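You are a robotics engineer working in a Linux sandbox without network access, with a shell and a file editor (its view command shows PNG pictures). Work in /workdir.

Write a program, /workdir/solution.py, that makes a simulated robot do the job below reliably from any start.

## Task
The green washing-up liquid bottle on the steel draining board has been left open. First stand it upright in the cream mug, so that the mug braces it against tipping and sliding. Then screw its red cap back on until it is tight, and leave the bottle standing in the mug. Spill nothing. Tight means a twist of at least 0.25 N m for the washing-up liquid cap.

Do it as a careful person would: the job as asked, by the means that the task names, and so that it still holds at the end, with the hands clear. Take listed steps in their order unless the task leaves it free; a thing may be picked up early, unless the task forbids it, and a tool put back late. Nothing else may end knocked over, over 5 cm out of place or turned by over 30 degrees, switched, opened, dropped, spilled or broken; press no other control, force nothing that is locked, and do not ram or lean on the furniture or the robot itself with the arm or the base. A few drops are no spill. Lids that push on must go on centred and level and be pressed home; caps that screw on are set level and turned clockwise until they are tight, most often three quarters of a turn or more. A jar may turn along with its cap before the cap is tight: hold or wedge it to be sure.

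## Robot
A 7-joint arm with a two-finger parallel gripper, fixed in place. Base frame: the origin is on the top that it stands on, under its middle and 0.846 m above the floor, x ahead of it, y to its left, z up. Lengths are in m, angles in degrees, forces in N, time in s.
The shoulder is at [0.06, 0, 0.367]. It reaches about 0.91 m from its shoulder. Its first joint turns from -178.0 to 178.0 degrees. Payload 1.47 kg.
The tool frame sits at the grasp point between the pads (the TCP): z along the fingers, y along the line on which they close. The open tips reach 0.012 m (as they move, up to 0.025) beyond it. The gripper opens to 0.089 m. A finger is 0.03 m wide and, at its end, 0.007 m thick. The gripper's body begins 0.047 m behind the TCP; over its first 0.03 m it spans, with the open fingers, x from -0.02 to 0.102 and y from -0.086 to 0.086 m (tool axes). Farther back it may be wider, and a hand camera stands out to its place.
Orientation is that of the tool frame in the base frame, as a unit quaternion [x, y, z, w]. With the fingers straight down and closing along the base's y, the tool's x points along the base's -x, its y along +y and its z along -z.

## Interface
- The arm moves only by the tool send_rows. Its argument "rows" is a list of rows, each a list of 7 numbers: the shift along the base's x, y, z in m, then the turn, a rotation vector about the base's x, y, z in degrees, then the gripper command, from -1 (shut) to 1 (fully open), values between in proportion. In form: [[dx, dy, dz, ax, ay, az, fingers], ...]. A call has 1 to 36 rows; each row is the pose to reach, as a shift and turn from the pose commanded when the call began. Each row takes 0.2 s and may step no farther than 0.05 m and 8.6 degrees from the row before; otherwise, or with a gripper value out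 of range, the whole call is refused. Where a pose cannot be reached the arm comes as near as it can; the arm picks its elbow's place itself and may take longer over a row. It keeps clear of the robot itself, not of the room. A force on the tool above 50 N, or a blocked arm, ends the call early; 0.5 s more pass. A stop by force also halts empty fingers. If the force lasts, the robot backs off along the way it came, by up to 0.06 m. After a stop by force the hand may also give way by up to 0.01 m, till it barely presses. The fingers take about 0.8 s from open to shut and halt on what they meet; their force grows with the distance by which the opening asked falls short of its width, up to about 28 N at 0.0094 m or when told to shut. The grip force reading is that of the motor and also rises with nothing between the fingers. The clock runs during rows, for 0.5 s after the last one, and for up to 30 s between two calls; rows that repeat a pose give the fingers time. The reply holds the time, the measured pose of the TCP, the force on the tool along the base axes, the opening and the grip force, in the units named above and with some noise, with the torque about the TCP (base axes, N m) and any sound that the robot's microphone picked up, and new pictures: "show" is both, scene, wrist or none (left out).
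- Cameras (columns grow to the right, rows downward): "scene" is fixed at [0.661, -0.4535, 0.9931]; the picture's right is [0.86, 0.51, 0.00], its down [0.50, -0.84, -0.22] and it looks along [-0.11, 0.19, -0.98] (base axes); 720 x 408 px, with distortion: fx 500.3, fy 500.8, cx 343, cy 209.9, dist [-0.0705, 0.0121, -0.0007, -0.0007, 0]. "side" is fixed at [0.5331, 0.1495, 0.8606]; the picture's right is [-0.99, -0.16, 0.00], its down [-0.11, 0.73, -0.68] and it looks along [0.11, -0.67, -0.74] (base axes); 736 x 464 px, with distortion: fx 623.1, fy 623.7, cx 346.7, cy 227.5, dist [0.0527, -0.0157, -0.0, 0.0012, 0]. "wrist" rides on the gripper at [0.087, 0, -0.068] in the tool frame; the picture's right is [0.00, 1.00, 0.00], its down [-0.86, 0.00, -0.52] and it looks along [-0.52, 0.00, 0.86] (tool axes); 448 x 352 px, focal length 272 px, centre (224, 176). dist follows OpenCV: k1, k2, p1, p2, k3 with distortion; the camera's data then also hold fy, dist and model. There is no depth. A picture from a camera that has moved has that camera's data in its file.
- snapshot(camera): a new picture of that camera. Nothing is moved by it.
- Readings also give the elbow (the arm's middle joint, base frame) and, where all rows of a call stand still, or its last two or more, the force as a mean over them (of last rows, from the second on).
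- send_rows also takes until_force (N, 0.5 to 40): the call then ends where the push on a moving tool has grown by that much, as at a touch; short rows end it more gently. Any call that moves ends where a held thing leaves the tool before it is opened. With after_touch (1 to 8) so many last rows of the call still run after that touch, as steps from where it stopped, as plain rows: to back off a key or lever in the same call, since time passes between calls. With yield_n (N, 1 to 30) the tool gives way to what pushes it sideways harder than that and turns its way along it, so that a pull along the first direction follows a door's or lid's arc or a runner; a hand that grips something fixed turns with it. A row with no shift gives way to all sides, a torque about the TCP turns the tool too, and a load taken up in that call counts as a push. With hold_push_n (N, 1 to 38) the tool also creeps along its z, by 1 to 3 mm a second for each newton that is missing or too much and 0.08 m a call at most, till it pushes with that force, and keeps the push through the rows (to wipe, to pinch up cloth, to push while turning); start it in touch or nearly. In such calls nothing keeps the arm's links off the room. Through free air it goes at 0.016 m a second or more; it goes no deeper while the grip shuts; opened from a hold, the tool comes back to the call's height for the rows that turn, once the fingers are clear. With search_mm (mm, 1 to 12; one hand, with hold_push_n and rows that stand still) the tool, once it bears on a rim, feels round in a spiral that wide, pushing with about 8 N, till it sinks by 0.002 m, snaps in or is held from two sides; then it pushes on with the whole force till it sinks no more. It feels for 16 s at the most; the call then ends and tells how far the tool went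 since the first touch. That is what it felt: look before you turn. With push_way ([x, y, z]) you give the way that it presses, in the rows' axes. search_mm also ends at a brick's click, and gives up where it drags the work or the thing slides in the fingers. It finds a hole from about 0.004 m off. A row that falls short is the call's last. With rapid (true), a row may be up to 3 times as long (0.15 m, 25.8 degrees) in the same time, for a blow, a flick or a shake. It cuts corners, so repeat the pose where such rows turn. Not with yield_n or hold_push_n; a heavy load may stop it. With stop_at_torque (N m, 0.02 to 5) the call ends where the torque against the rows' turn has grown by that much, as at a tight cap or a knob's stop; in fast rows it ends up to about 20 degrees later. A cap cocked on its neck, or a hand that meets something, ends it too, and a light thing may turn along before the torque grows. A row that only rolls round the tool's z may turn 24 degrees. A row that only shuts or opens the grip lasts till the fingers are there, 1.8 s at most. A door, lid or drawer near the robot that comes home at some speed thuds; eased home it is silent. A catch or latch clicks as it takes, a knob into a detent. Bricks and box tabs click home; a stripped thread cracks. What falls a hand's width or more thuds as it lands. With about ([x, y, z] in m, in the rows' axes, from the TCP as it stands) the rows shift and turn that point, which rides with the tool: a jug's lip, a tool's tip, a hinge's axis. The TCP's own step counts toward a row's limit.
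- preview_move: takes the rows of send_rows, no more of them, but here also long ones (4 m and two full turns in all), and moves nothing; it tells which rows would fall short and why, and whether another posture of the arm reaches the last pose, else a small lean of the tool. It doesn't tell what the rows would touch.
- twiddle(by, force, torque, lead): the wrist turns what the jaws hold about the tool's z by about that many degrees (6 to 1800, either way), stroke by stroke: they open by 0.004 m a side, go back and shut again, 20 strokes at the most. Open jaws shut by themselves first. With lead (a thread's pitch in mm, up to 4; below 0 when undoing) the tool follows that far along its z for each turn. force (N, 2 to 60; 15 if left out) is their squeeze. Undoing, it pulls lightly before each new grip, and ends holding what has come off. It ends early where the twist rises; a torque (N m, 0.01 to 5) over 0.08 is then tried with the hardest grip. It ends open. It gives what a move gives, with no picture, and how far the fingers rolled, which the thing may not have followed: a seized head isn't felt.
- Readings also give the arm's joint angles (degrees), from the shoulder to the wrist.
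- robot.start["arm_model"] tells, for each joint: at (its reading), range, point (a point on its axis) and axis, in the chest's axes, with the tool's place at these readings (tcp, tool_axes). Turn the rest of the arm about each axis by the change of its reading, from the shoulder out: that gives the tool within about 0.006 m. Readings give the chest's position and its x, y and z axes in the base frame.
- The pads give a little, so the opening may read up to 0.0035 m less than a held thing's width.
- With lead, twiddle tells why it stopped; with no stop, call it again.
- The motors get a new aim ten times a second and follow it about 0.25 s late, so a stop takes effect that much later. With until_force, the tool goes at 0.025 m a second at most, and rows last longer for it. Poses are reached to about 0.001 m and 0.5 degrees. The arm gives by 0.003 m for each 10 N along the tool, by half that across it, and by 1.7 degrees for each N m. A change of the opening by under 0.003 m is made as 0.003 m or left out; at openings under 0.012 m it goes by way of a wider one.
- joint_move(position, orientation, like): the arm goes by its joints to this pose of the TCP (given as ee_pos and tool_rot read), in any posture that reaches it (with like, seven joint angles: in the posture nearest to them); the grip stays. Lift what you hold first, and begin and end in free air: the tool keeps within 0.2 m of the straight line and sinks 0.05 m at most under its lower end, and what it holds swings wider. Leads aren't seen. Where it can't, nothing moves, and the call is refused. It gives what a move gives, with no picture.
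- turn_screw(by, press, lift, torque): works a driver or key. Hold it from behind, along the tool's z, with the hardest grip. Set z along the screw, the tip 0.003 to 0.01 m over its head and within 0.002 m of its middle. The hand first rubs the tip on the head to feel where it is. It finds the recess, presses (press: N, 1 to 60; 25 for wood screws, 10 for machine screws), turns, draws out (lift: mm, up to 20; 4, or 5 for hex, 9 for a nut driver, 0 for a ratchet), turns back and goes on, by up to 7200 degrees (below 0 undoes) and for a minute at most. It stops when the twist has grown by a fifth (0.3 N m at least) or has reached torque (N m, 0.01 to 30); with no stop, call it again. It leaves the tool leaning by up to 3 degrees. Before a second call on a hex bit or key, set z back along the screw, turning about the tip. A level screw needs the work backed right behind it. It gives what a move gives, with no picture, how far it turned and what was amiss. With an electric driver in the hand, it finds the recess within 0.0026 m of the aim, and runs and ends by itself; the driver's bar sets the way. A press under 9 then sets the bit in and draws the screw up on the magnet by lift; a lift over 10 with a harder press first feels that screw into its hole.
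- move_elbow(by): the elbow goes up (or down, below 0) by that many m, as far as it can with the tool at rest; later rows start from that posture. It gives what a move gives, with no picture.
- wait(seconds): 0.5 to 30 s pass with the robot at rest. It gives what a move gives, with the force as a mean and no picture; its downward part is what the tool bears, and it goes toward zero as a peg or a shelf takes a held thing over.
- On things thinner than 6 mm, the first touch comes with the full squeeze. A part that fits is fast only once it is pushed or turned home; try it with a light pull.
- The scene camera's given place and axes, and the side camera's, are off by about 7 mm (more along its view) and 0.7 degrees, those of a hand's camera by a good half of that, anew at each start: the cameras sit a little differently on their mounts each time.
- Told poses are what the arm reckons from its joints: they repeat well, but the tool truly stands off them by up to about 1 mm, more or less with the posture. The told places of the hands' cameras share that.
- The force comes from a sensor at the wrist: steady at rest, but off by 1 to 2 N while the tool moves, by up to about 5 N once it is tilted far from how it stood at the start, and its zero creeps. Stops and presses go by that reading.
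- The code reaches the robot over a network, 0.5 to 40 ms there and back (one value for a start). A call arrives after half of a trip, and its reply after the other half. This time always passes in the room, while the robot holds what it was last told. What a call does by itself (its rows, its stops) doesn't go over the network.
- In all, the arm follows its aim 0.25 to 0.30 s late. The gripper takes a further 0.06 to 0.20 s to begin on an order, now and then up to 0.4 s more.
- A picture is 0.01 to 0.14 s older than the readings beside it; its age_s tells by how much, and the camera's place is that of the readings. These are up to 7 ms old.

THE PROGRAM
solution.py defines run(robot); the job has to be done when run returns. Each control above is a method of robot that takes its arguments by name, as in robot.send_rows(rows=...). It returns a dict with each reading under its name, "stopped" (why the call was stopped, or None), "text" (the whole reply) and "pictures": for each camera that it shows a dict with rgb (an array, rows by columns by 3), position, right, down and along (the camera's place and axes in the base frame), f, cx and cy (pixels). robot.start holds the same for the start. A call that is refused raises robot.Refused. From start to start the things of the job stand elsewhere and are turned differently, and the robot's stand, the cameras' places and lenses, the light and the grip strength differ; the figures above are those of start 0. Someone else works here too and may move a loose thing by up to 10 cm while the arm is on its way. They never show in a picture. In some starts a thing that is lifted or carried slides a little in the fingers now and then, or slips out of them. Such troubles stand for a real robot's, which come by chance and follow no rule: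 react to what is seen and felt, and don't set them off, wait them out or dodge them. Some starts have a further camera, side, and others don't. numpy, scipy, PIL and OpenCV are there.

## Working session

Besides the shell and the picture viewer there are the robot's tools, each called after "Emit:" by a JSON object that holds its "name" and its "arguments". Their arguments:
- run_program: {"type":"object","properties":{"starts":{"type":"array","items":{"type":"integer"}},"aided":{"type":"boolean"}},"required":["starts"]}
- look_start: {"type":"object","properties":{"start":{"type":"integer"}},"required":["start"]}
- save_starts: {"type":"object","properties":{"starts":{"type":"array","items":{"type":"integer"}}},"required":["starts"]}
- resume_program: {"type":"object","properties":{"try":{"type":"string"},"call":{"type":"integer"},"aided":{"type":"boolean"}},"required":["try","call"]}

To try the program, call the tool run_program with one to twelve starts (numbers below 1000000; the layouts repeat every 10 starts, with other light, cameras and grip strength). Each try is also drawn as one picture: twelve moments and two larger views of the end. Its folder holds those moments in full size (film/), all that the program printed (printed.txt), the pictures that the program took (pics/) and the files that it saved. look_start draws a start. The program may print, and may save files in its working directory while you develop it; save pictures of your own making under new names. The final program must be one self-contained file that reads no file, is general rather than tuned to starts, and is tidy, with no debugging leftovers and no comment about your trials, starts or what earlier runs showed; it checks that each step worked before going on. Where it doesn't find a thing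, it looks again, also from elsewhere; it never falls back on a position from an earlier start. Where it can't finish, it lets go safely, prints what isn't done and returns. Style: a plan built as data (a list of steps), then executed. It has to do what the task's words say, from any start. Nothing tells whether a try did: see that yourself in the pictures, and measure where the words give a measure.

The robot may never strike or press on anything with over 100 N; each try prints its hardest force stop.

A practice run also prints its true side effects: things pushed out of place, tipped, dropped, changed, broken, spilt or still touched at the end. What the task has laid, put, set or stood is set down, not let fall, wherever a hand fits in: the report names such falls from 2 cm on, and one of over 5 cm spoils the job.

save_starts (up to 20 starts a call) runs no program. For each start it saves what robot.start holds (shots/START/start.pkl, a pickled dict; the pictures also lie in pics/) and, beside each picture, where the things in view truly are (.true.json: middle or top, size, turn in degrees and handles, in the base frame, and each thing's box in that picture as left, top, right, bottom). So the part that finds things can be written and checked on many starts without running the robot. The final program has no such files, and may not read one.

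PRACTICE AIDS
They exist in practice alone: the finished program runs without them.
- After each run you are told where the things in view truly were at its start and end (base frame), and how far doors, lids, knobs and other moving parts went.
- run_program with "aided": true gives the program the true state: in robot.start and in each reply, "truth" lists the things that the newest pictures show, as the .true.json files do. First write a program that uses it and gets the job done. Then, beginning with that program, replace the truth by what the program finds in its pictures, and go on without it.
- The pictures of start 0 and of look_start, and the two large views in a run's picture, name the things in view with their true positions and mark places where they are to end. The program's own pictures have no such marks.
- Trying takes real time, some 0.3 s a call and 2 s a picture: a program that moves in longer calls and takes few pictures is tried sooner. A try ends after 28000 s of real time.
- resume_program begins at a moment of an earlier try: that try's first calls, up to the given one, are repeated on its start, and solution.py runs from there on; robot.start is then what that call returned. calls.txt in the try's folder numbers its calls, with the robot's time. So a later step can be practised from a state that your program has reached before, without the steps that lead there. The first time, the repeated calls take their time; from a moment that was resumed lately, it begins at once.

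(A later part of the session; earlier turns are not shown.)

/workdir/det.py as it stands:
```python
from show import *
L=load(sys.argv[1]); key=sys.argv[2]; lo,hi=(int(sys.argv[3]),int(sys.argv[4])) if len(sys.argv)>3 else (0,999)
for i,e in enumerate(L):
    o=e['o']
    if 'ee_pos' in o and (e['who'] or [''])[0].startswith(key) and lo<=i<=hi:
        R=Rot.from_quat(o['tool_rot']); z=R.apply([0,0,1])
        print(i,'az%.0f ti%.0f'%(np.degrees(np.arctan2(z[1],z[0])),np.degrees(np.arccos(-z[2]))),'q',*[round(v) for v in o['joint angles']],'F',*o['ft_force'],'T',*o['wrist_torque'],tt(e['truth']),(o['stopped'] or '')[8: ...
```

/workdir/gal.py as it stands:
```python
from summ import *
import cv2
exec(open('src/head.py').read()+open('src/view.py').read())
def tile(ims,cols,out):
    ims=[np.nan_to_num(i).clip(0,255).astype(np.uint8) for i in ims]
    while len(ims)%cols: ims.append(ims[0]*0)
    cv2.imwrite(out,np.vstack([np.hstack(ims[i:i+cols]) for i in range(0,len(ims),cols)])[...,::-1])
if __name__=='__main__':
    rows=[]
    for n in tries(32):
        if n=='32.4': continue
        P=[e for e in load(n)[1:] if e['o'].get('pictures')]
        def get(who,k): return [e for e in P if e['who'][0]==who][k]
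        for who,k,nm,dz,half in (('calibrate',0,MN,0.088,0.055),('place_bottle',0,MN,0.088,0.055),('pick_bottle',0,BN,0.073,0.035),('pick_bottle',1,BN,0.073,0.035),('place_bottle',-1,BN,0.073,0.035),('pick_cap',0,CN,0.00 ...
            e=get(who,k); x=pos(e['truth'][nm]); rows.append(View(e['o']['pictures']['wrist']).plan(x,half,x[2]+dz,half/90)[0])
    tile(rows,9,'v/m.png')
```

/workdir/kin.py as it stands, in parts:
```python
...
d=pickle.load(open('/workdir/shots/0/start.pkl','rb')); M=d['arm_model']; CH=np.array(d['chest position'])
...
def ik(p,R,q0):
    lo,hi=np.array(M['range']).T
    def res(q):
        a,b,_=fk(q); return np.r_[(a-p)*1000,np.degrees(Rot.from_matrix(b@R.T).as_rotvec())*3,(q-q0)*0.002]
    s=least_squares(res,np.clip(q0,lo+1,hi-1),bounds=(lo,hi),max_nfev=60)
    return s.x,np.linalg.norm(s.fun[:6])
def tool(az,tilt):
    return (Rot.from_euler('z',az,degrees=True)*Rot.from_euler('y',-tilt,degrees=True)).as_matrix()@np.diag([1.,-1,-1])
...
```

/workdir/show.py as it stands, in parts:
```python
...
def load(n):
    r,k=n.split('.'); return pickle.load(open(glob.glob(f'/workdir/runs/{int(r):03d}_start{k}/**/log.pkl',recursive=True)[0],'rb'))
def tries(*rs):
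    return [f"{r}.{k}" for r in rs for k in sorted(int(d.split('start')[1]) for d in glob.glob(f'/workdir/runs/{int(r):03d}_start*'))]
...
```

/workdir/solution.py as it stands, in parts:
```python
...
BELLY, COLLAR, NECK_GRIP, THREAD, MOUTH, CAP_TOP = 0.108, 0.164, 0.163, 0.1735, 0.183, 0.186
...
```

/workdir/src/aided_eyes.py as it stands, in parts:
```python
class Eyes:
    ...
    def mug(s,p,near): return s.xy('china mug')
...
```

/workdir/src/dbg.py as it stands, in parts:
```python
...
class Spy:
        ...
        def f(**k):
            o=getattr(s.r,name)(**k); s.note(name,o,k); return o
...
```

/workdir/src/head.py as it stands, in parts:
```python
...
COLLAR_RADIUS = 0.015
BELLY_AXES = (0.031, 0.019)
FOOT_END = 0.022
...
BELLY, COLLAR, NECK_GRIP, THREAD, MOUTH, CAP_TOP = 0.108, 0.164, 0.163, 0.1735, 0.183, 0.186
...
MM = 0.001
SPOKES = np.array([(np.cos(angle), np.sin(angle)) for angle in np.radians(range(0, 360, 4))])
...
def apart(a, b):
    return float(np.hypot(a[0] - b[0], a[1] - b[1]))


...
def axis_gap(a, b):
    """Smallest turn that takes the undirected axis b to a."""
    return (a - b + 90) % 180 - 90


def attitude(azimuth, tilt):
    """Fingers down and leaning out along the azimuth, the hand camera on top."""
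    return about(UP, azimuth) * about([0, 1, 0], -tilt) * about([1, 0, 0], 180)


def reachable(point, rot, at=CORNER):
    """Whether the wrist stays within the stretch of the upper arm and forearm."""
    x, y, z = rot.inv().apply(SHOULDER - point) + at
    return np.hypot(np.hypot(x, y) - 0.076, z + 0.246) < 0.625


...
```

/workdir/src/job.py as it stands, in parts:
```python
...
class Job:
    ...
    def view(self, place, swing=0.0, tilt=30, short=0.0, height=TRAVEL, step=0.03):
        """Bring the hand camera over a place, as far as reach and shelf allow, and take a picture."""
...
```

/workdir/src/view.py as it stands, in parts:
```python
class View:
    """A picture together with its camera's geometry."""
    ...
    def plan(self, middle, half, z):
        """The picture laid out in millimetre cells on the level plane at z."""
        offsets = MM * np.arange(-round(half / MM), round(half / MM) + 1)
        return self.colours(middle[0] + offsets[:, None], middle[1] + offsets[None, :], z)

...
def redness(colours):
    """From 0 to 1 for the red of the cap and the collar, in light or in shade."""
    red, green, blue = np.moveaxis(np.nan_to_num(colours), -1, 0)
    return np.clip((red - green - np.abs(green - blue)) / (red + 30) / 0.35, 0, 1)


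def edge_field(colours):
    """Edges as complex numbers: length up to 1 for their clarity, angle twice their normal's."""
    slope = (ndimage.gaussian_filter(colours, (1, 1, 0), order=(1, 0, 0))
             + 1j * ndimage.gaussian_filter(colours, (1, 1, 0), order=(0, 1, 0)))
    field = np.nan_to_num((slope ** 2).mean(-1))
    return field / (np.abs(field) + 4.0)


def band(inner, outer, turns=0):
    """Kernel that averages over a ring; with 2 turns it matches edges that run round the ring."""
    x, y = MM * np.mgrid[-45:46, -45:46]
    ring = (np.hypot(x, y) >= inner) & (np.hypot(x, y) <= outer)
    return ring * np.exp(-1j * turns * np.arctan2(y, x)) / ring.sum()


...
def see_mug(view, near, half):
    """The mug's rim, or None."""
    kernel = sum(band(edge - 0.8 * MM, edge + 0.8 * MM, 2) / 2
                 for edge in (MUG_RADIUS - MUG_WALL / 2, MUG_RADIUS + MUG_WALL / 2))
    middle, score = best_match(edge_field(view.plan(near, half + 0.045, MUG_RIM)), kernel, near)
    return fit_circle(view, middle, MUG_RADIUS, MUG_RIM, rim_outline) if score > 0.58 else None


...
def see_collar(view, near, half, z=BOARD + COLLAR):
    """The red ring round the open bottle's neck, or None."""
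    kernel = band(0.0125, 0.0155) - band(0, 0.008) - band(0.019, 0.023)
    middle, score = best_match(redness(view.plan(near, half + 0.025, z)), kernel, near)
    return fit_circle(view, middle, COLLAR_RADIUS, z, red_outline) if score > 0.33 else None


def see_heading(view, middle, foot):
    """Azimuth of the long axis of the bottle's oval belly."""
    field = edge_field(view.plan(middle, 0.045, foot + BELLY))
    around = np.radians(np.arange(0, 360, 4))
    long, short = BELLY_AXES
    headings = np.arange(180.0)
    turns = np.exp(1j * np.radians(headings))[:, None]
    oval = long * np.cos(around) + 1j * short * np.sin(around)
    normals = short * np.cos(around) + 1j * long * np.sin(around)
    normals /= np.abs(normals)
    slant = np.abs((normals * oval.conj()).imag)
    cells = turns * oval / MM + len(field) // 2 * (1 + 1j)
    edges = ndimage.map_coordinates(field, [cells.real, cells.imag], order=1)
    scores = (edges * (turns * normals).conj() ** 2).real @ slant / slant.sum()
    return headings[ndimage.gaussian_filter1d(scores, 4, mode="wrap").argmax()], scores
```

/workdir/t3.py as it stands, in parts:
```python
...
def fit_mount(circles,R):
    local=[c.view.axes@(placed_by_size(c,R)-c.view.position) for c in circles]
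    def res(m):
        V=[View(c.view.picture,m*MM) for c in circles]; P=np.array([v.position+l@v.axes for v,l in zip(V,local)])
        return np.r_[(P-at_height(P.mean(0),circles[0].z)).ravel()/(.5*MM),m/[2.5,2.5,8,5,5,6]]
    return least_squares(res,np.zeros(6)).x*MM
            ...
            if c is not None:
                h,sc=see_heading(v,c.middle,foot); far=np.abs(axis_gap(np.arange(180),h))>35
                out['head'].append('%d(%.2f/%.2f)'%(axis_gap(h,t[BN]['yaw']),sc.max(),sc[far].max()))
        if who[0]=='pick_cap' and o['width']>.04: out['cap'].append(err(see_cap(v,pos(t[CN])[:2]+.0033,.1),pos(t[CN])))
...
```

View /workdir/v/a.png

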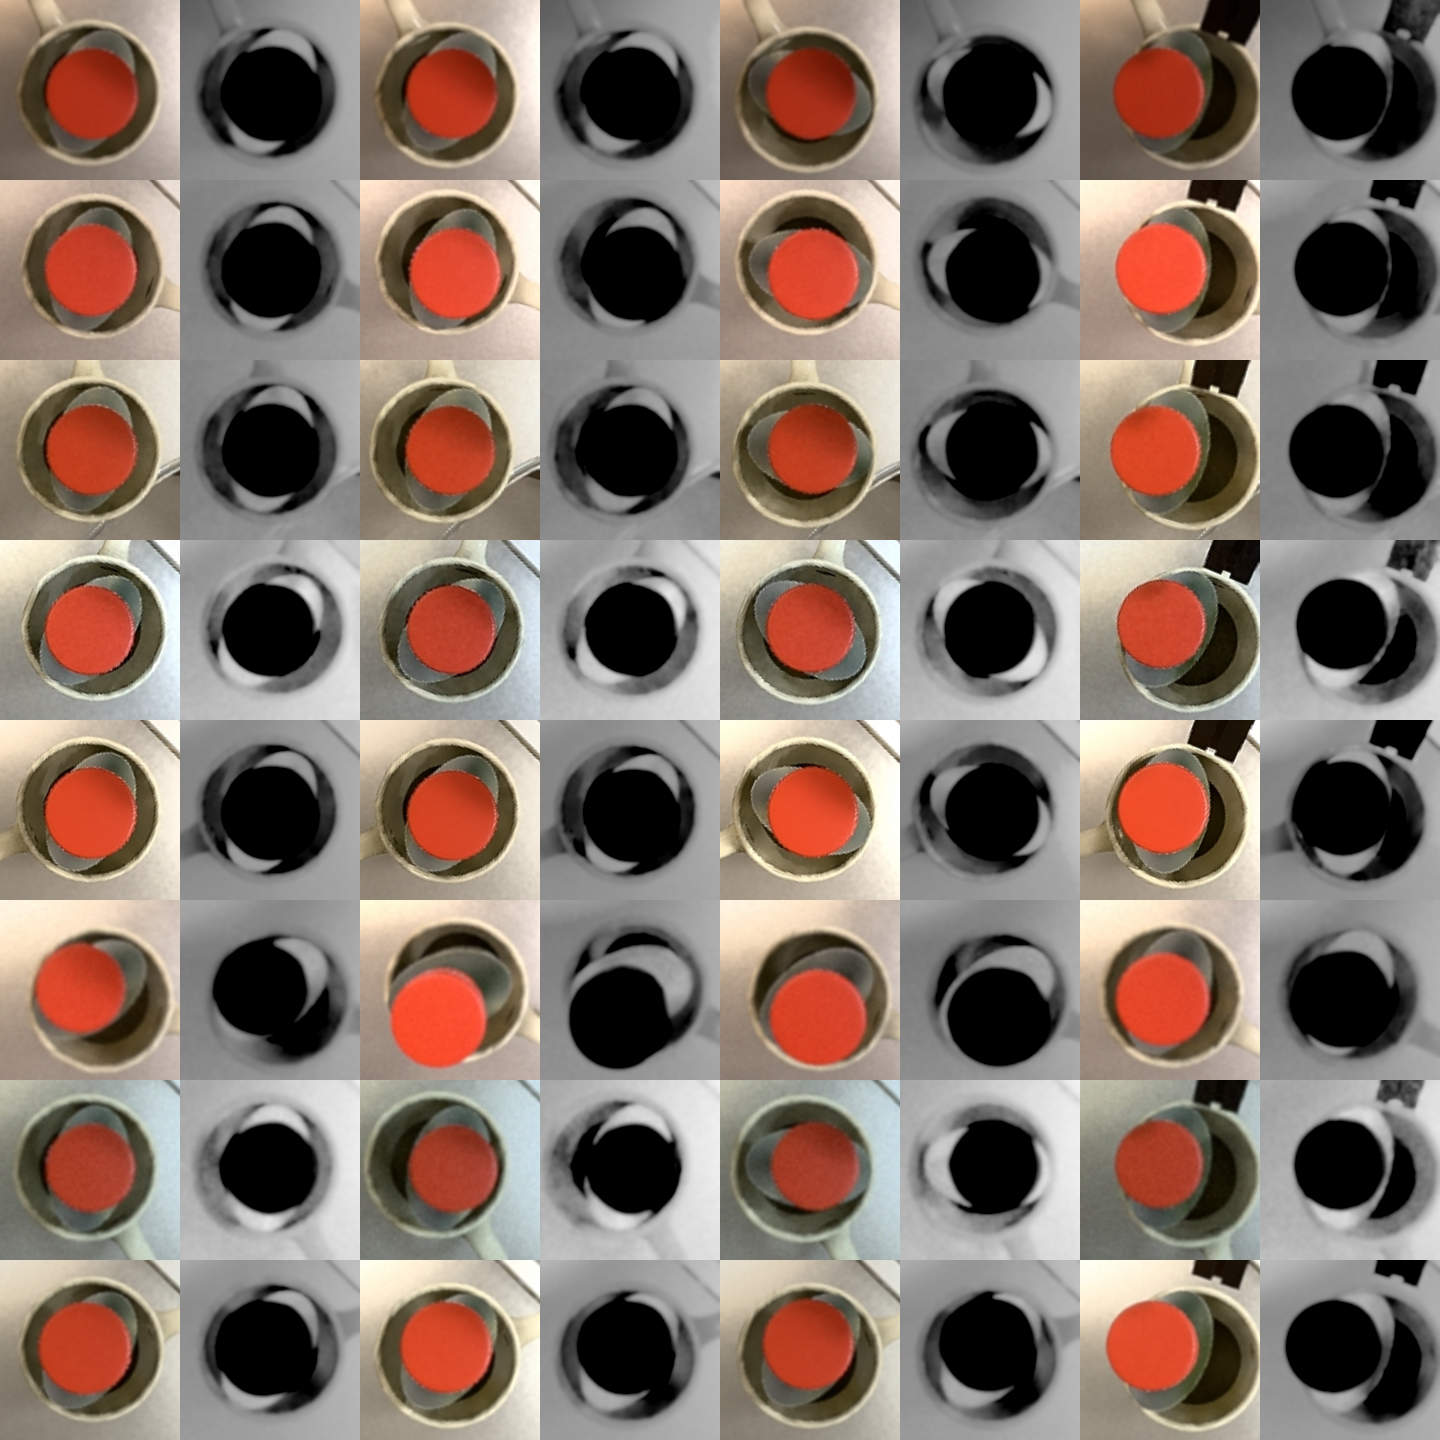

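```bash
cd /workdir && python3 - <<'E'
p='/workdir/src/view.py'; s=open(p).read()
s=s[:s.index("def see_heading")]
s+='''def see_belly(view, near, foot):
    """Middle and long axis (azimuth) of the bottle's oval belly, which is bluer than the mug."""
    colours = view.plan(near, 0.05, foot + BELLY)
    soft = np.nan_to_num(ndimage.gaussian_filter(colours, (0.7, 0.7, 0)))
    bare = ndimage.maximum_filter(redness(colours), 5) < 0.5
    field, blueness = edge_field(colours) * bare, np.log((soft[..., 2] + 10) / (soft[..., 0] + 10))
    slopes = np.gradient(blueness)
    fall = -(slopes[0] + 1j * slopes[1]) * bare
    fall /= np.abs(fall) + 0.05

    around = SPOKES @ [1, 1j]
    oval = SPOKES @ [BELLY_LONG, 1j * BELLY_SHORT] / MM
    normals = SPOKES @ [BELLY_SHORT, 1j * BELLY_LONG]
    normals /= np.abs(normals)
    slant = np.abs((normals * oval.conj()).imag) + 3
    turns = np.exp(1j * np.radians(np.arange(180)))[:, None]
    normals = (turns * normals).conj()
    fits = []
    for offset in np.ndindex(9, 9):
        offset = 1.5 * (np.array(offset) - 4)
        outline = turns * oval + (offset + len(field) // 2) @ [1, 1j]
        edges, falls = (ndimage.map_coordinates(image, [outline.real, outline.imag], order=1)
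                        for image in (field, fall))
        scores = (edges * normals ** 2 + 2 * falls * normals).real @ slant / slant.sum()
        scores = ndimage.gaussian_filter1d(scores, 3, mode="wrap")
        fits.append((scores.max(), near + MM * offset, float(scores.argmax()), scores))
    return max(fits, key=lambda fit: fit[0])[1:]


'''
s=s.replace("    around = SPOKES @ [1, 1j]\n","")
open(p,'w').write(s)
p='/workdir/src/head.py'; s=open(p).read()
s=s.replace("BELLY_AXES = (0.031, 0.019)","BELLY_LONG, BELLY_SHORT = 0.031, 0.019")
open(p,'w').write(s)
p='/workdir/t3.py'; s=open(p).read()
s=s.replace("h,sc=see_heading(v,c.middle,foot)","bm,h,sc=see_belly(v,c.middle,foot)").replace("'%d(%.2f/%.2f)'%(axis_gap(h,t[BN]['yaw']),","'%d d%.0f t%d(%.1f/%.1f)'%(axis_gap(h,t[BN]['yaw']),apart(bm,c.middle)*1000,t[BN]['tilt'],")
open(p,'w').write(s)
E
time python3 t3.py 32 | grep "head"
```

```text
   head [0 d1 t0(0.9/0.0) 1 d0 t0(1.2/0.2) -6 d2 t0(1.3/0.2) -6 d2 t0(0.9/0.2) -7 d2 t0(0.9/0.2) 5 d2 t0(0.9/0.2) -6 d2 t0(0.8/0.1) -6 d2 t0(0.8/0.1) -6 d3 t0(0.9/0.2) 2 d2 t0(1.2/0.1)]
   head [0 d1 t0(0.8/0.1) 4 d2 t0(1.3/0.2) -2 d1 t0(1.3/0.2) -4 d2 t0(1.0/0.2) -4 d2 t0(1.1/0.2) -4 d2 t0(1.1/0.1) 6 d2 t0(0.9/0.1) 6 d2 t0(0.9/0.1) -3 d2 t0(1.0/0.2) 1 d2 t0(1.3/0.1)]
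   head [1 d1 t0(0.7/0.0) 1 d0 t0(1.3/0.1) 1 d0 t0(1.4/0.2) 4 d2 t0(1.0/0.2) 4 d0 t0(1.0/0.2) 4 d0 t0(1.0/0.1) -1 d2 t0(1.0/0.1) -5 d2 t0(1.0/0.0) -2 d2 t0(0.9/0.3) -1 d0 t0(1.3/0.2)]
   head [-1 d0 t0(0.9/0.1) -3 d1 t0(1.4/0.2) -4 d1 t0(1.4/0.2) -4 d1 t0(1.1/0.2) -4 d1 t0(1.2/0.2) -4 d1 t0(1.1/0.2) 0 d0 t0(1.1/0.2) 0 d0 t0(1.1/0.1) -2 d2 t0(1.0/0.2) 1 d2 t0(1.3/0.1)]
   head [-2 d2 t0(0.8/0.1)]
   head [0 d2 t0(1.0/0.0) -1 d2 t0(1.0/0.0) 1 d2 t0(1.4/0.2) 3 d2 t0(1.2/0.2) 2 d2 t0(1.4/0.1) -1 d0 t0(1.3/0.0) 1 d0 t0(1.2/0.1) -4 d2 t0(1.2/0.1) -4 d2 t0(1.2/0.1) 4 d2 t0(1.3/0.3) 2 d2 t0(1.2/0.4) 2 d2 t0(1.2/0.3) -3 d2 t0(1.1/0.3) 2 d2 t0(1.2/0.3)]
   head [1 d0 t0(0.8/0.1) -1 d0 t0(1.4/0.2) 0 d0 t0(1.3/0.2) 4 d2 t0(1.1/0.2) 5 d2 t0(1.1/0.1) 0 d0 t0(1.1/0.2) 0 d0 t0(1.0/0.1) 0 d0 t0(1.0/0.1) -4 d2 t0(1.1/0.2) -3 d2 t0(1.2/0.1)]
   head [6 d1 t0(0.7/-0.0) 2 d2 t0(1.3/0.1) -6 d3 t0(1.0/0.5) 4 d3 t0(0.9/0.1) -13 d3 t0(0.8/0.1) -5 d2 t0(1.3/0.3) -5 d7 t2(1.3/0.2) -3 d2 t0(1.0/0.2) 3 d3 t1(1.2/0.2) 8 d3 t1(0.7/0.1)]
   head [2 d0 t0(0.8/0.0) 0 d0 t0(1.2/0.2) 0 d0 t0(1.3/0.2) 2 d0 t0(1.0/0.1) 4 d0 t0(1.0/-0.0) 4 d2 t0(1.0/-0.0) -5 d2 t0(0.9/0.0) -4 d2 t0(1.0/0.1) -2 d2 t0(0.9/0.2) 6 d2 t0(1.0/0.3) -1 d0 t0(1.3/0.1)]
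   head [-1 d0 t0(1.0/0.1) 5 d2 t0(1.4/0.3) 5 d2 t0(1.4/0.1) 4 d2 t0(1.1/0.1) 4 d2 t0(1.0/0.1) -4 d1 t0(1.0/0.2) -3 d1 t0(1.1/0.3) 5 d1 t0(1.1/0.1) 5 d1 t0(1.2/0.1) -5 d2 t0(1.0/0.1) 0 d0 t0(1.3/0.1)]
real	0m22.964s
user	0m22.889s
sys	0m0.253s
```

```bash
cd /workdir && cat > t4.py <<'E'
from t3 import *
acc={}
for n in tries(32):
    if n in('32.4','32.7'): continue
    L=load(n); P=[(i,e) for i,e in enumerate(L) if i and 'wrist' in (e['o'].get('pictures') or {})]
    cs=[see_mug(View(e['o']['pictures']['wrist']),pos(e['truth'][MN])[:2]+.003,.05) for i,e in P if e['who'][0]=='calibrate']
    m=fit_mount(cs,MUG_RADIUS)
    for i,e in P:
        if 'look_in_mug' in e['who'] and e['who'][0]=='place_bottle' or e['who'][:2]==['pick_bottle','view']:
            t=e['truth'][BN]; v=View(e['o']['pictures']['wrist'],m); x=pos(t); foot=t['foot_top_z'][0]
            c=see_collar(v,x[:2],.02,foot+COLLAR).middle
            if apart(c,v.position)>.01: continue
            g=np.arange(-200,200)*.0002; Z=(g[:,None]+1j*g[None])*np.exp(1j*np.radians(t['yaw']))
            acc.setdefault(e['who'][0],[]).append(v.colours(c[0]+Z.real,c[1]+Z.imag,foot+BELLY))
ims=[]
for k in acc:
    im=np.nanmean(acc[k],0); im=(im*1.4).clip(0,255).astype(np.uint8).copy()
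    for a in SPOKES[::2]: cv2.circle(im,(int(200+a[1]*95),int(200+a[0]*155)),1,(0,255,0),-1)
    ims.append(im)
tile(ims,2,'v/a.png')
E
python3 t4.py
```

```text
(no output)
```

View /workdir/v/a.png

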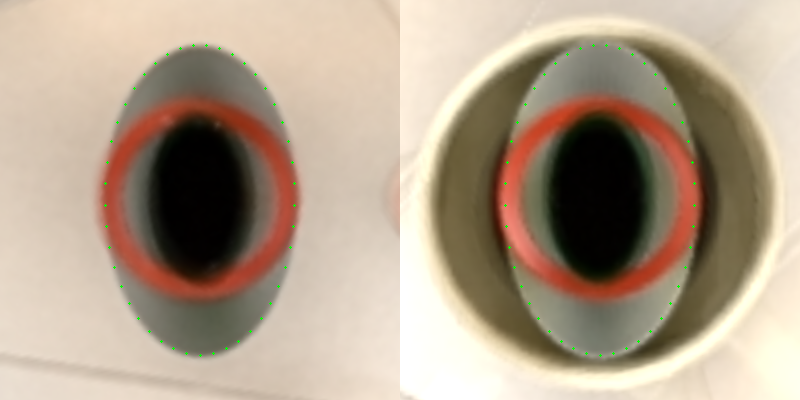

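```bash
cd /workdir && python3 - <<'E'
p='/workdir/src/view.py'; s=open(p).read()
s=s[:s.index("def see_belly")]
s+='''def see_belly(view, near, foot):
    """Middle and long axis (azimuth) of the bottle's oval belly, which is bluer than the mug."""
    colours = view.plan(near, 0.05, foot + BELLY)
    bare = ndimage.maximum_filter(redness(colours), 5) < 0.5
    edges = edge_field(colours) * bare
    blueness = np.nan_to_num(np.log((colours[..., 2] + 10) / (colours[..., 0] + 10)))
    fading = -slope(blueness) * bare
    fading /= np.abs(fading) + 0.05

    def sample(image, cells):
        return ndimage.map_coordinates(image, [cells.real, cells.imag], order=1)

    turns = np.exp(1j * np.radians(np.arange(180)))[:, None]
    oval = turns * (SPOKES @ [BELLY_LONG, 1j * BELLY_SHORT]) / MM
    normals = turns * (SPOKES @ [BELLY_SHORT, 1j * BELLY_LONG])
    normals /= np.abs(normals)
    slant = np.abs((oval / normals).imag) + 3
    fits = []
    for offset in 1.5 * (np.array(list(np.ndindex(9, 9))) - 4):
        outline = oval + (offset + len(edges) // 2) @ [1, 1j]
        match = sample(edges, outline) / normals ** 2 + sample(fading, outline + normals) / normals
        scores = ndimage.gaussian_filter1d((match.real * slant).sum(1)/slant.sum(1), 3, mode="wrap")
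        fits.append((scores.max(), near + MM * offset, float(scores.argmax()), scores))
    return max(fits, key=lambda fit: fit[0])[1:]


'''
old=s[s.index("def edge_field"):s.index("def band")]
s=s.replace(old,'''def slope(image):
    """Gradient over the cells of a plan, as complex numbers."""
    return ndimage.gaussian_filter(image, 1, order=(1, 0)) + 1j * ndimage.gaussian_filter(image, 1, order=(0, 1))


def edge_field(colours):
    """Edges as complex numbers: length up to 1 for their clarity, angle twice their normal's."""
    field = np.nan_to_num(sum(slope(colours[..., channel]) ** 2 for channel in range(3)))
    return field / (np.abs(field) + 12)


''')
open(p,'w').write(s)
p='/workdir/src/head.py'; s=open(p).read()
s=s.replace("0.031, 0.019","0.0313, 0.0193")
open(p,'w').write(s)
E
time python3 t3.py 32 | grep "head"
```

```text
   head [0 d0 t0(0.8/0.0) 0 d0 t0(1.1/0.1) 0 d0 t0(1.0/0.1) 0 d0 t0(0.8/0.1) -1 d0 t0(0.8/0.1) -1 d1 t0(0.8/0.1) 0 d0 t0(0.7/0.1) 0 d0 t0(0.7/0.1) 0 d0 t0(0.7/0.2) 0 d0 t0(0.8/0.1)]
   head [1 d0 t0(0.8/0.1) -1 d0 t0(1.1/0.2) 0 d0 t0(1.0/0.1) 0 d0 t0(0.8/0.1) 0 d0 t0(0.8/0.1) 0 d0 t0(0.8/0.1) 2 d0 t0(0.7/0.2) 2 d0 t0(0.6/0.1) 0 d0 t0(0.8/0.1) 0 d0 t0(0.8/0.1)]
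   head [1 d0 t0(0.8/0.0) 0 d0 t0(1.1/0.1) 1 d0 t0(1.1/0.1) 1 d0 t0(0.9/0.1) 2 d0 t0(0.8/0.1) 1 d0 t0(0.8/0.1) -1 d2 t0(0.7/0.1) -2 d0 t0(0.7/0.1) 1 d0 t0(0.7/0.2) 0 d0 t0(0.9/0.1)]
   head [0 d0 t0(0.8/0.1) 0 d0 t0(1.1/0.2) 0 d0 t0(1.1/0.1) -1 d0 t0(0.9/0.1) 0 d0 t0(0.9/0.1) 0 d0 t0(0.9/0.1) -1 d0 t0(1.0/0.1) -1 d0 t0(1.0/0.1) 0 d0 t0(0.8/0.2) 0 d0 t0(1.0/0.1)]
   head [0 d0 t0(0.8/0.1)]
   head [1 d0 t0(0.9/0.0) 0 d0 t0(0.9/0.0) -1 d0 t0(1.0/0.1) 4 d2 t0(0.9/0.3) 0 d0 t0(1.0/0.2) -1 d0 t0(1.0/0.1) 0 d0 t0(1.0/0.1) 2 d0 t0(0.8/0.1) 2 d0 t0(0.9/0.2) 1 d0 t0(1.0/0.3) 0 d0 t0(0.8/0.2) 1 d0 t0(0.9/0.3) 2 d0 t0(0.8/0.2) 0 d0 t0(0.9/0.2)]
   head [0 d0 t0(0.7/0.1) -1 d0 t0(1.1/0.1) -1 d0 t0(1.1/0.1) 0 d0 t0(0.8/0.1) 0 d0 t0(0.8/0.1) -1 d0 t0(0.9/0.1) -1 d0 t0(0.8/0.1) -1 d0 t0(0.8/0.1) 1 d0 t0(0.8/0.2) -2 d1 t0(0.8/0.1)]
   head [0 d0 t0(0.7/0.1) 1 d2 t0(1.0/0.2) -2 d1 t0(0.7/0.3) 1 d2 t0(0.7/0.1) -3 d0 t0(0.5/0.1) -3 d2 t0(0.9/0.3) -3 d5 t2(0.9/0.2) 0 d0 t0(0.7/0.2) 1 d2 t1(0.9/0.2) 3 d2 t1(0.6/0.1)]
   head [2 d0 t0(0.8/0.0) 0 d0 t0(1.1/0.1) 0 d0 t0(1.1/0.1) 1 d0 t0(0.8/0.1) 1 d0 t0(0.8/0.1) 1 d0 t0(0.8/0.1) 0 d2 t0(0.7/0.1) 0 d2 t0(0.7/0.1) 0 d0 t0(0.8/0.2) 0 d0 t0(0.8/0.2) 0 d0 t0(0.9/0.1)]
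   head [2 d0 t0(0.9/0.1) 1 d0 t0(1.1/0.2) 0 d0 t0(1.1/0.1) 0 d0 t0(0.8/0.1) 1 d0 t0(0.8/0.0) 0 d0 t0(0.8/0.1) -1 d0 t0(0.7/0.1) 1 d0 t0(0.9/0.1) 1 d0 t0(0.9/0.1) -1 d0 t0(0.8/0.1) 1 d0 t0(0.9/0.1)]
real	0m23.719s
user	0m23.654s
sys	0m0.252s
```

```bash
cd /workdir && cat > jr.py <<'E'
from summ import *
import itertools
for n in tries(*sys.argv[1:]):
    L=load(n); out=[]
    for who,g in itertools.groupby([e for e in L[1:] if 'joint angles' in e['o']],key=lambda e:(e['who'] or ['-'])[0]):
        Q=np.array([e['o']['joint angles'] for e in g]); f=lambda k:'%d..%d'%(Q[:,k].min(),Q[:,k].max())
        out.append(f"{who[:6]}[3:{f(2)} 5:{f(4)} 6:{f(5)} 7:{f(6)}]")
    print(n,' '.join(out))
E
python3 jr.py 32; python3 -c "
from kin import *
print(M['range'])"; python3 det.py 32.7 '' 15 40 | cut -c1-60
```

```text
32.0 survey[3:-3..20 5:0..2 6:27..70 7:0..153] calibr[3:-8..9 5:-28..28 6:24..58 7:-80..80] pick_b[3:10..48 5:-11..-3 6:26..37 7:-55..6] place_[3:-2..49 5:-49..-1 6:-7..36 7:-49..45] pick_c[3:1..31 5:-38..-17 6:-3..23 7:12..33] set_ca[3:34..56 5:-27..-20 6:22..41 7:-36..18] screw_[3:-37..54 5:-37..17 6:18..45 7:-60..71] line_u[3:-37..5 5:5..26 6:20..33 7:-52..31] tighte[3:-28..22 5:-2..17 6:20..35 7:-145..-51] withdr[3:-34..-28 5:-19..21 6:22..29 7:-15..14]
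32.1 survey[3:-2..25 5:0..2 6:27..70 7:0..152] calibr[3:-1..12 5:-33..28 6:23..56 7:-81..84] pick_b[3:15..48 5:-17..-9 6:21..36 7:-45..9] place_[3:50..136 5:-9..95 6:3..32 7:-73..-21] pick_c[3:104..126 5:57..100 6:32..45 7:-61..-37] set_ca[3:103..120 5:70..73 6:42..64 7:-86..-43] screw_[3:96..122 5:56..75 6:40..64 7:-88..17] line_u[3:100..120 5:60..74 6:40..55 7:-76..0] tighte[3:106..127 5:58..69 6:38..54 7:-172..-97] withdr[3:66..100 5:66..72 6:45..50 7:-45..-39]
32.2 survey[3:-4..11 5:0..1 6:27..70 7:0..154] calibr[3:-24..14 5:-9..18 6:28..68 7:-72..68] pick_b[3:-20..-12 5:-13..3 6:11..17 7:-2..28] place_[3:-19..-7 5:-12..9 6:27..42 7:-5..25] pick_c[3:-17..0 5:10..21 6:-4..21 7:-18..-7] set_ca[3:-8..13 5:8..15 6:27..51 7:-56..-5] screw_[3:-46..13 5:6..28 6:28..53 7:-63..46] line_u[3:-44..-8 5:22..33 6:30..46 7:-53..25] tighte[3:-31..10 5:8..19 6:29..45 7:-143..-58] withdr[3:-46..-32 5:2..33 6:24..38 7:-20..-2]
32.3 survey[3:-1..22 5:0..2 6:27..70 7:0..153] calibr[3:6..17 5:-43..33 6:22..55 7:-86..91] pick_b[3:4..33 5:-54..-35 6:41..46 7:17..78] place_[3:-3..7 5:-48..3 6:-14..53 7:-3..68] pick_c[3:-8..14 5:4..32 6:18..52 7:-96..-3] set_ca[3:0..15 5:0..29 6:16..36 7:-69..0] screw_[3:-74..15 5:-7..55 6:14..47 7:-84..54] line_u[3:-68..-42 5:38..56 6:22..34 7:-62..-4] tighte[3:-66..-29 5:34..52 6:21..40 7:-168..-79] withdr[3:-126..-74 5:49..58 6:30..43 7:-41..-33]
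32.4 survey[3:0..19 5:0..1 6:27..70 7:0..153] calibr[3:-18..15 5:-18..20 6:26..61 7:-74..73] pick_b[3:-35..3 5:-17..-3 6:29..37 7:1..66] place_[3:-34..0 5:-16..0 6:3..39 7:0..59]
32.5 survey[3:-2..10 5:0..1 6:27..70 7:0..154] calibr[3:-26..16 5:-7..16 6:30..68 7:-70..67] pick_b[3:-7..19 5:5..16 6:22..56 7:-76..-4] -[3:19..19 5:16..16 6:55..55 7:-75..-75] pick_b[3:-6..19 5:6..16 6:22..58 7:-76..-4] place_[3:6..19 5:-8..14 6:30..69 7:-69..5] pick_c[3:-1..1 5:-2..-1 6:-17..18 7:1..2] set_ca[3:4..36 5:-6..0 6:14..43 7:-52..4] screw_[3:-56..37 5:-7..37 6:16..48 7:-71..56] line_u[3:-32..-20 5:29..39 6:20..34 7:-30..-14] -[3:-21..-21 5:34..34 6:20..20 7:-23..-23] line_u[3:-27..-16 5:25..32 6:19..33 7:-23..-15]
32.6 survey[3:-1..23 5:0..2 6:27..70 7:0..153] calibr[3:6..18 5:-43..33 6:22..55 7:-86..92] pick_b[3:25..31 5:-46..-34 6:10..42 7:15..27] place_[3:34..130 5:-38..105 6:6..27 7:-84..18] pick_c[3:87..111 5:54..113 6:30..103 7:-113..-37] set_ca[3:75..83 5:99..104 6:78..94 7:-89..-47] screw_[3:75..91 5:76..105 6:65..92 7:-93..9] line_u[3:82..91 5:81..96 6:60..76 7:-79..-11] tighte[3:73..85 5:96..111 6:80..98 7:-175..-128] withdr[3:59..75 5:87..100 6:79..88 7:-54..-47]
32.7 survey[3:0..32 5:0..3 6:27..70 7:-1..152] calibr[3:6..9 5:-38..31 6:23..56 7:-84..88] pick_b[3:-16..20 5:-39..-21 6:31..54 7:13..88] place_[3:-18..6 5:-35..21 6:-12..59 7:-19..80] pick_c[3:-22..6 5:12..56 6:18..72 7:-129..-9] set_ca[3:-11..9 5:73..166 6:-1..36 7:-163..-108] screw_[3:-48..107 5:72..166 6:-89..35 7:-175..-85]
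32.8 survey[3:-2..14 5:0..1 6:27..71 7:0..153] calibr[3:-6..12 5:-30..26 6:23..57 7:-80..82] pick_b[3:7..26 5:-2..19 6:16..29 7:-56..1] place_[3:18..26 5:-23..18 6:19..41 7:-50..16] pick_c[3:0..16 5:-21..-8 6:-4..21 7:6..18] set_ca[3:23..46 5:-16..-7 6:20..39 7:-44..11] screw_[3:-48..45 5:-26..30 6:17..42 7:-68..65] line_u[3:-49..-4 5:16..35 6:21..37 7:-61..28] tighte[3:-40..8 5:9..30 6:21..36 7:-153..-60] withdr[3:-47..-41 5:-31..34 6:24..30 7:-24..22]
32.9 survey[3:-3..16 5:0..1 6:27..70 7:0..153] calibr[3:7..9 5:-40..31 6:23..56 7:-84..88] pick_b[3:-1..22 5:-30..-22 6:28..61 7:13..75] place_[3:-1..10 5:-26..2 6:15..74 7:-1..66] pick_c[3:4..28 5:-1..17 6:18..47 7:-80..0] set_ca[3:10..29 5:-5..15 6:17..37 7:-59..3] screw_[3:-70..30 5:-16..52 6:15..46 7:-82..60] line_u[3:-63..-37 5:36..53 6:23..35 7:-62..0] tighte[3:-61..-22 5:31..50 6:23..40 7:-167..-76] withdr[3:-123..-66 5:47..54 6:29..38 7:-39..-31]
[[-175.0, 175.0], [-116.0, 118.0], [-175.0, 175.0], [-3.0, 181.0], [-175.0, 175.0], [-95.0, 178.0], [-175.0, 175.0]]
15 az-25 ti45 q -10 -6 -17 140 -11 2 9 F -0.4 0.4 -0.2 T -0.
16 az-25 ti45 q -9 10 -15 120 13 5 -10 F -0.5 0.7 -0.1 T -0.
17 az-25 ti45 q -27 23 6 123 20 -12 -19 F -0.4 0.5 1.2 T -0.
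18 az-25 ti45 q -27 23 6 124 20 -12 -19 F -0.5 0.5 0.7 T -0.
19 az-25 ti45 q -21 17 -1 123 21 -6 -18 F -0.4 0.6 0.6 T -0.
20 az-25 ti30 q -6 13 -19 120 10 18 -8 F -0.3 0.5 0.5 T -0.0
21 az-35 ti30 q -12 13 -22 120 12 18 -9 F -0.3 0.6 0.8 T -0.
22 az41 ti52 q -54 38 4 82 53 73 -114 F -0.1 -0.1 -0.7 T 0.0
23 az40 ti52 q -54 55 6 80 56 62 -127 F 0.0 0.3 -1.0 T 0.05 
24 az40 ti52 q -54 59 6 78 57 61 -129 F 0.1 0.2 -0.8 T 0.04 
25 az40 ti52 q -54 59 6 78 57 61 -129 F 0.2 0.3 -0.8 T 0.04 
26 az40 ti52 q -54 37 4 82 53 73 -114 F 0.3 0.3 -1.1 T 0.04 
27 az-25 ti52 q -12 11 -12 116 166 -1 -163 F -0.5 0.6 0.8 T 
28 az16 ti52 q -43 21 9 110 74 37 -109 F -0.4 0.4 -0.4 T -0.
29 az16 ti52 q -43 22 9 110 75 36 -111 F 0.0 0.5 -0.3 T -0.0
30 az16 ti52 q -43 24 10 110 77 36 -113 F -0.1 0.7 0.3 T -0.
31 az16 ti53 q -43 24 10 110 78 36 -115 F -0.7 1.7 15.9 T 0.
32 az-25 ti53 q -10 24 -13 105 156 1 -150 F -0.6 0.9 13.9 T 
33 az-68 ti52 q 21 55 -49 75 167 -35 -105 F 1.3 0.3 14.8 T 0
34 az-68 ti52 q 18 54 -44 74 160 -36 -101 F -0.8 0.3 2.0 T 0
35 az-68 ti52 q 18 54 -44 74 160 -36 -101 F -0.6 0.3 1.5 T 0
36 az-68 ti52 q 14 49 -36 73 151 -40 -98 F -0.6 0.5 1.3 T 0.
37 az-25 ti30 q -39 34 24 78 158 -42 -164 F -0.3 0.3 0.4 T -
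38 az1 ti30 q -62 77 101 65 95 -76 -175 F -0.3 0.3 0.0 T -0.
39 az1 ti30 q -64 79 99 70 94 -73 -173 F 0.1 0.5 -0.1 T -0.0
40 az1 ti30 q -64 79 99 70 94 -73 -173 F 0.1 0.6 0.3 T -0.07
```

```bash
cd /workdir && python3 det.py 32.4 '' 8 18 | cut -c1-200; python3 det.py 32.7 '' 8 20 | cut -c1-200; python3 - <<'E'
from summ import *
from collections import Counter
c=Counter()
for n in tries(32):
    if n=='32.7': continue
    for e in load(n)[1:]:
        if e['o'].get('stopped'): c[(tuple(e['who']),e['o']['stopped'][:75],'until' if 'until_force' in e['k'] else '')]+=1
for k,v in c.items(): print(v,k)
exec(open('src/head.py').read())
for r in (.65,.7,.72,.75,.78,.8,.82,.85,.88,.9):
    print(r,[max([s for s in range(0,120,5) if reachable(np.array([.06+r,0,.25]),attitude(s,t))],default=-1) for t in (0,15,30,38,45,60)])
from kin import *
for r,t in((.5,10),(.52,10),(.52,20),(.55,20)): print(r,t,ik(np.array([.06+r,0,.36]),tool(0,t),np.array([0,10,0,100,0,30,0.]))[0].round())
E
```

```text
8 az-33 ti30 q -35 43 3 73 -4 34 2 F 0.4 -0.1 -0.4 T 0.0 0.04 -0.01 B 742,-437,143 58 | M 754,-209,59 145 | C 629,-332,60 135  
9 az-73 ti45 q -10 58 -30 60 -14 37 61 F -0.4 0.4 -0.2 T -0.07 -0.04 0.03 B 742,-437,143 58 | M 754,-209,59 145 | C 629,-332,60 135  
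10 az-72 ti45 q -10 60 -31 61 -14 34 63 F -0.2 0.5 0.0 T -0.07 0.0 0.01 B 742,-437,143 58 | M 754,-209,59 145 | C 629,-332,60 135  
11 az-72 ti45 q -10 60 -31 61 -14 34 63 F 0.1 0.3 1.7 T -0.02 -0.06 -0.01 B 742,-437,143 67 t1 | M 754,-209,59 145 | C 629,-332,60 135  
12 az-73 ti45 q -10 58 -31 60 -14 36 62 F -0.3 0.3 -1.1 T -0.04 -0.03 0.03 B 741,-437,168 68 t1 | M 754,-209,59 145 | C 629,-332,60 135  
13 az-72 ti45 q -2 49 -35 79 -18 29 66 F -0.2 0.3 -1.0 T -0.03 -0.01 0.01 B 707,-409,167 78 t3 | M 754,-209,59 145 | C 629,-332,60 135  
14 az-72 ti45 q -3 42 -34 73 -16 39 60 F -0.5 0.5 -1.4 T -0.09 -0.06 0.05 B 708,-408,261 78 t3 | M 754,-209,59 145 | C 629,-332,60 135  
15 az-17 ti45 q -16 7 -1 124 0 4 0 F 0.7 -0.8 -1.2 T 0.08 0.07 0.05 B 673,-187,262 154 t4 | M 754,-209,59 145 | C 629,-332,60 135  
16 az-17 ti45 q -16 23 -1 102 0 10 0 F 0.5 -0.5 -1.1 T 0.05 0.06 0.03 B 760,-213,261 154 t4 | M 754,-209,59 145 | C 629,-332,60 135  
17 az-17 ti45 q -16 25 -1 103 0 7 0 F 0.6 -0.3 -1.3 T 0.02 0.05 0.0 B 759,-213,235 154 t2 | M 756,-210,59 146 | C 629,-332,60 135 in row 8: the force on the tool  
8 az-41 ti30 q -56 37 20 85 -21 32 13 F -0.4 0.2 0.8 T 0.01 -0.02 0.01 B 648,-507,143 50 | M 648,-274,59 74 | C 594,-368,60 135  
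9 az-96 ti45 q -23 55 -15 56 -35 54 83 F -0.9 -0.5 2.0 T 0.2 -0.09 0.06 B 648,-507,143 50 | M 648,-274,59 74 | C 594,-368,60 135  
10 az-95 ti45 q -23 57 -16 59 -36 51 86 F -0.3 0.3 1.5 T 0.13 -0.05 0.03 B 648,-507,143 50 | M 648,-274,59 74 | C 594,-368,60 135  
11 az-95 ti45 q -23 57 -16 59 -36 51 86 F -0.1 0.2 1.8 T 0.15 -0.13 0.03 B 647,-507,143 51 t1 | M 648,-274,59 74 | C 594,-368,60 135  
12 az-95 ti45 q -23 55 -16 58 -35 53 84 F -0.6 0.3 0.7 T 0.13 -0.09 0.05 B 645,-507,168 52 t2 | M 648,-274,59 74 | C 594,-368,60 135  
13 az-96 ti45 q -21 48 -15 70 -40 50 89 F -0.3 0.4 1.0 T 0.14 -0.08 0.03 B 624,-486,168 52 t2 | M 648,-274,59 74 | C 594,-368,60 135  
14 az-96 ti45 q -22 44 -14 62 -36 59 80 F -0.5 0.1 0.3 T 0.12 -0.09 0.04 B 624,-486,263 52 t2 | M 648,-274,59 74 | C 594,-368,60 135  
15 az-25 ti45 q -10 -6 -17 140 -11 2 9 F -0.4 0.4 -0.2 T -0.01 0.03 -0.01 B 565,-239,263 123 t2 | M 648,-274,59 74 | C 594,-368,60 135  
16 az-25 ti45 q -9 10 -15 120 13 5 -10 F -0.5 0.7 -0.1 T -0.03 0.02 -0.03 B 646,-277,263 123 t2 | M 648,-274,59 74 | C 594,-368,60 135  
17 az-25 ti45 q -27 23 6 123 20 -12 -19 F -0.4 0.5 1.2 T -0.03 -0.02 -0.01 B 646,-277,151 127 t2 | M 648,-274,59 74 | C 594,-368,60 135 in row 25: the force on the tool 
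18 az-25 ti45 q -27 23 6 124 20 -12 -19 F -0.5 0.5 0.7 T -0.03 0.0 -0.01 B 644,-280,150 128 | M 648,-274,59 74 | C 594,-368,60 135  
19 az-25 ti45 q -21 17 -1 123 21 -6 -18 F -0.4 0.6 0.6 T -0.03 0.01 -0.02 B 644,-280,150 128 | M 648,-274,59 74 | C 594,-368,60 135  
20 az-25 ti30 q -6 13 -19 120 10 18 -8 F -0.3 0.5 0.5 T -0.05 -0.02 -0.02 B 644,-280,150 128 | M 648,-274,59 74 | C 594,-368,60 135  
7 (('place_bottle',), 'stopped in row 25: the force on the tool changed by as much as was asked; t', 'until')
3 (('set_cap',), 'stopped in row 17: the force on the tool changed by as much as was asked; t', 'until')
9 (('line_up',), 'stopped in row 7: the force on the tool changed by as much as was asked; th', 'until')
3 (('tighten',), 'stopped in row 10: the force on the tool changed by as much as was asked; t', 'until')
4 (('line_up',), 'stopped in row 8: the force on the tool changed by as much as was asked; th', 'until')
2 (('tighten',), 'stopped in row 11: the force on the tool changed by as much as was asked; t', 'until')
1 (('set_cap',), 'stopped in row 19: the force on the tool changed by as much as was asked; t', 'until')
2 (('tighten',), 'stopped in row 12: the force on the tool changed by as much as was asked; t', 'until')
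1 (('tighten',), 'stopped in row 7: the torque grew by the amount asked; the commanded pose i', '')
1 (('place_bottle',), 'stopped in row 8: the force on the tool changed by as much as was asked; th', 'until')
1 (('pick_bottle',), 'stopped in row 6: the held thing left the tool; the commanded pose is now t', '')
1 (('set_cap',), 'stopped in row 10: the force on the tool changed by as much as was asked; t', 'until')
1 (('line_up',), 'stopped in row 9: the force on the tool changed by as much as was asked; th', 'until')
1 (('set_cap',), 'stopped in row 16: the force on the tool changed by as much as was asked; t', 'until')
1 (('tighten',), 'stopped in row 5: the torque grew by the amount asked; the commanded pose i', '')
1 (('set_cap',), 'stopped in row 18: the force on the tool changed by as much as was asked; t', 'until')
1 (('place_bottle',), 'stopped in row 24: the force on the tool changed by as much as was asked; t', 'until')
1 (('set_cap',), 'stopped in row 11: the force on the tool changed by as much as was asked; t', 'until')
0.65 [115, 115, 100, 95, 95, 90]
0.7 [-1, 70, 75, 80, 80, 80]
0.72 [-1, 45, 70, 70, 75, 75]
0.75 [-1, -1, 55, 60, 65, 65]
0.78 [-1, -1, 35, 50, 55, 60]
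0.8 [-1, -1, 20, 40, 45, 55]
0.82 [-1, -1, -1, 25, 35, 45]
0.85 [-1, -1, -1, -1, 15, 35]
0.88 [-1, -1, -1, -1, -1, 20]
0.9 [-1, -1, -1, -1, -1, -1]
0.5 10 [ -0.  -3.  -0. 117.  -0.  55.  -0.]
0.52 10 [ -0.   1.  -0. 113.   0.  56.  -0.]
0.52 20 [ -0.  -5.  -0. 124.   0.  41.  -0.]
0.55 20 [ -0.   1.  -0. 118.   0.  42.  -0.]
```

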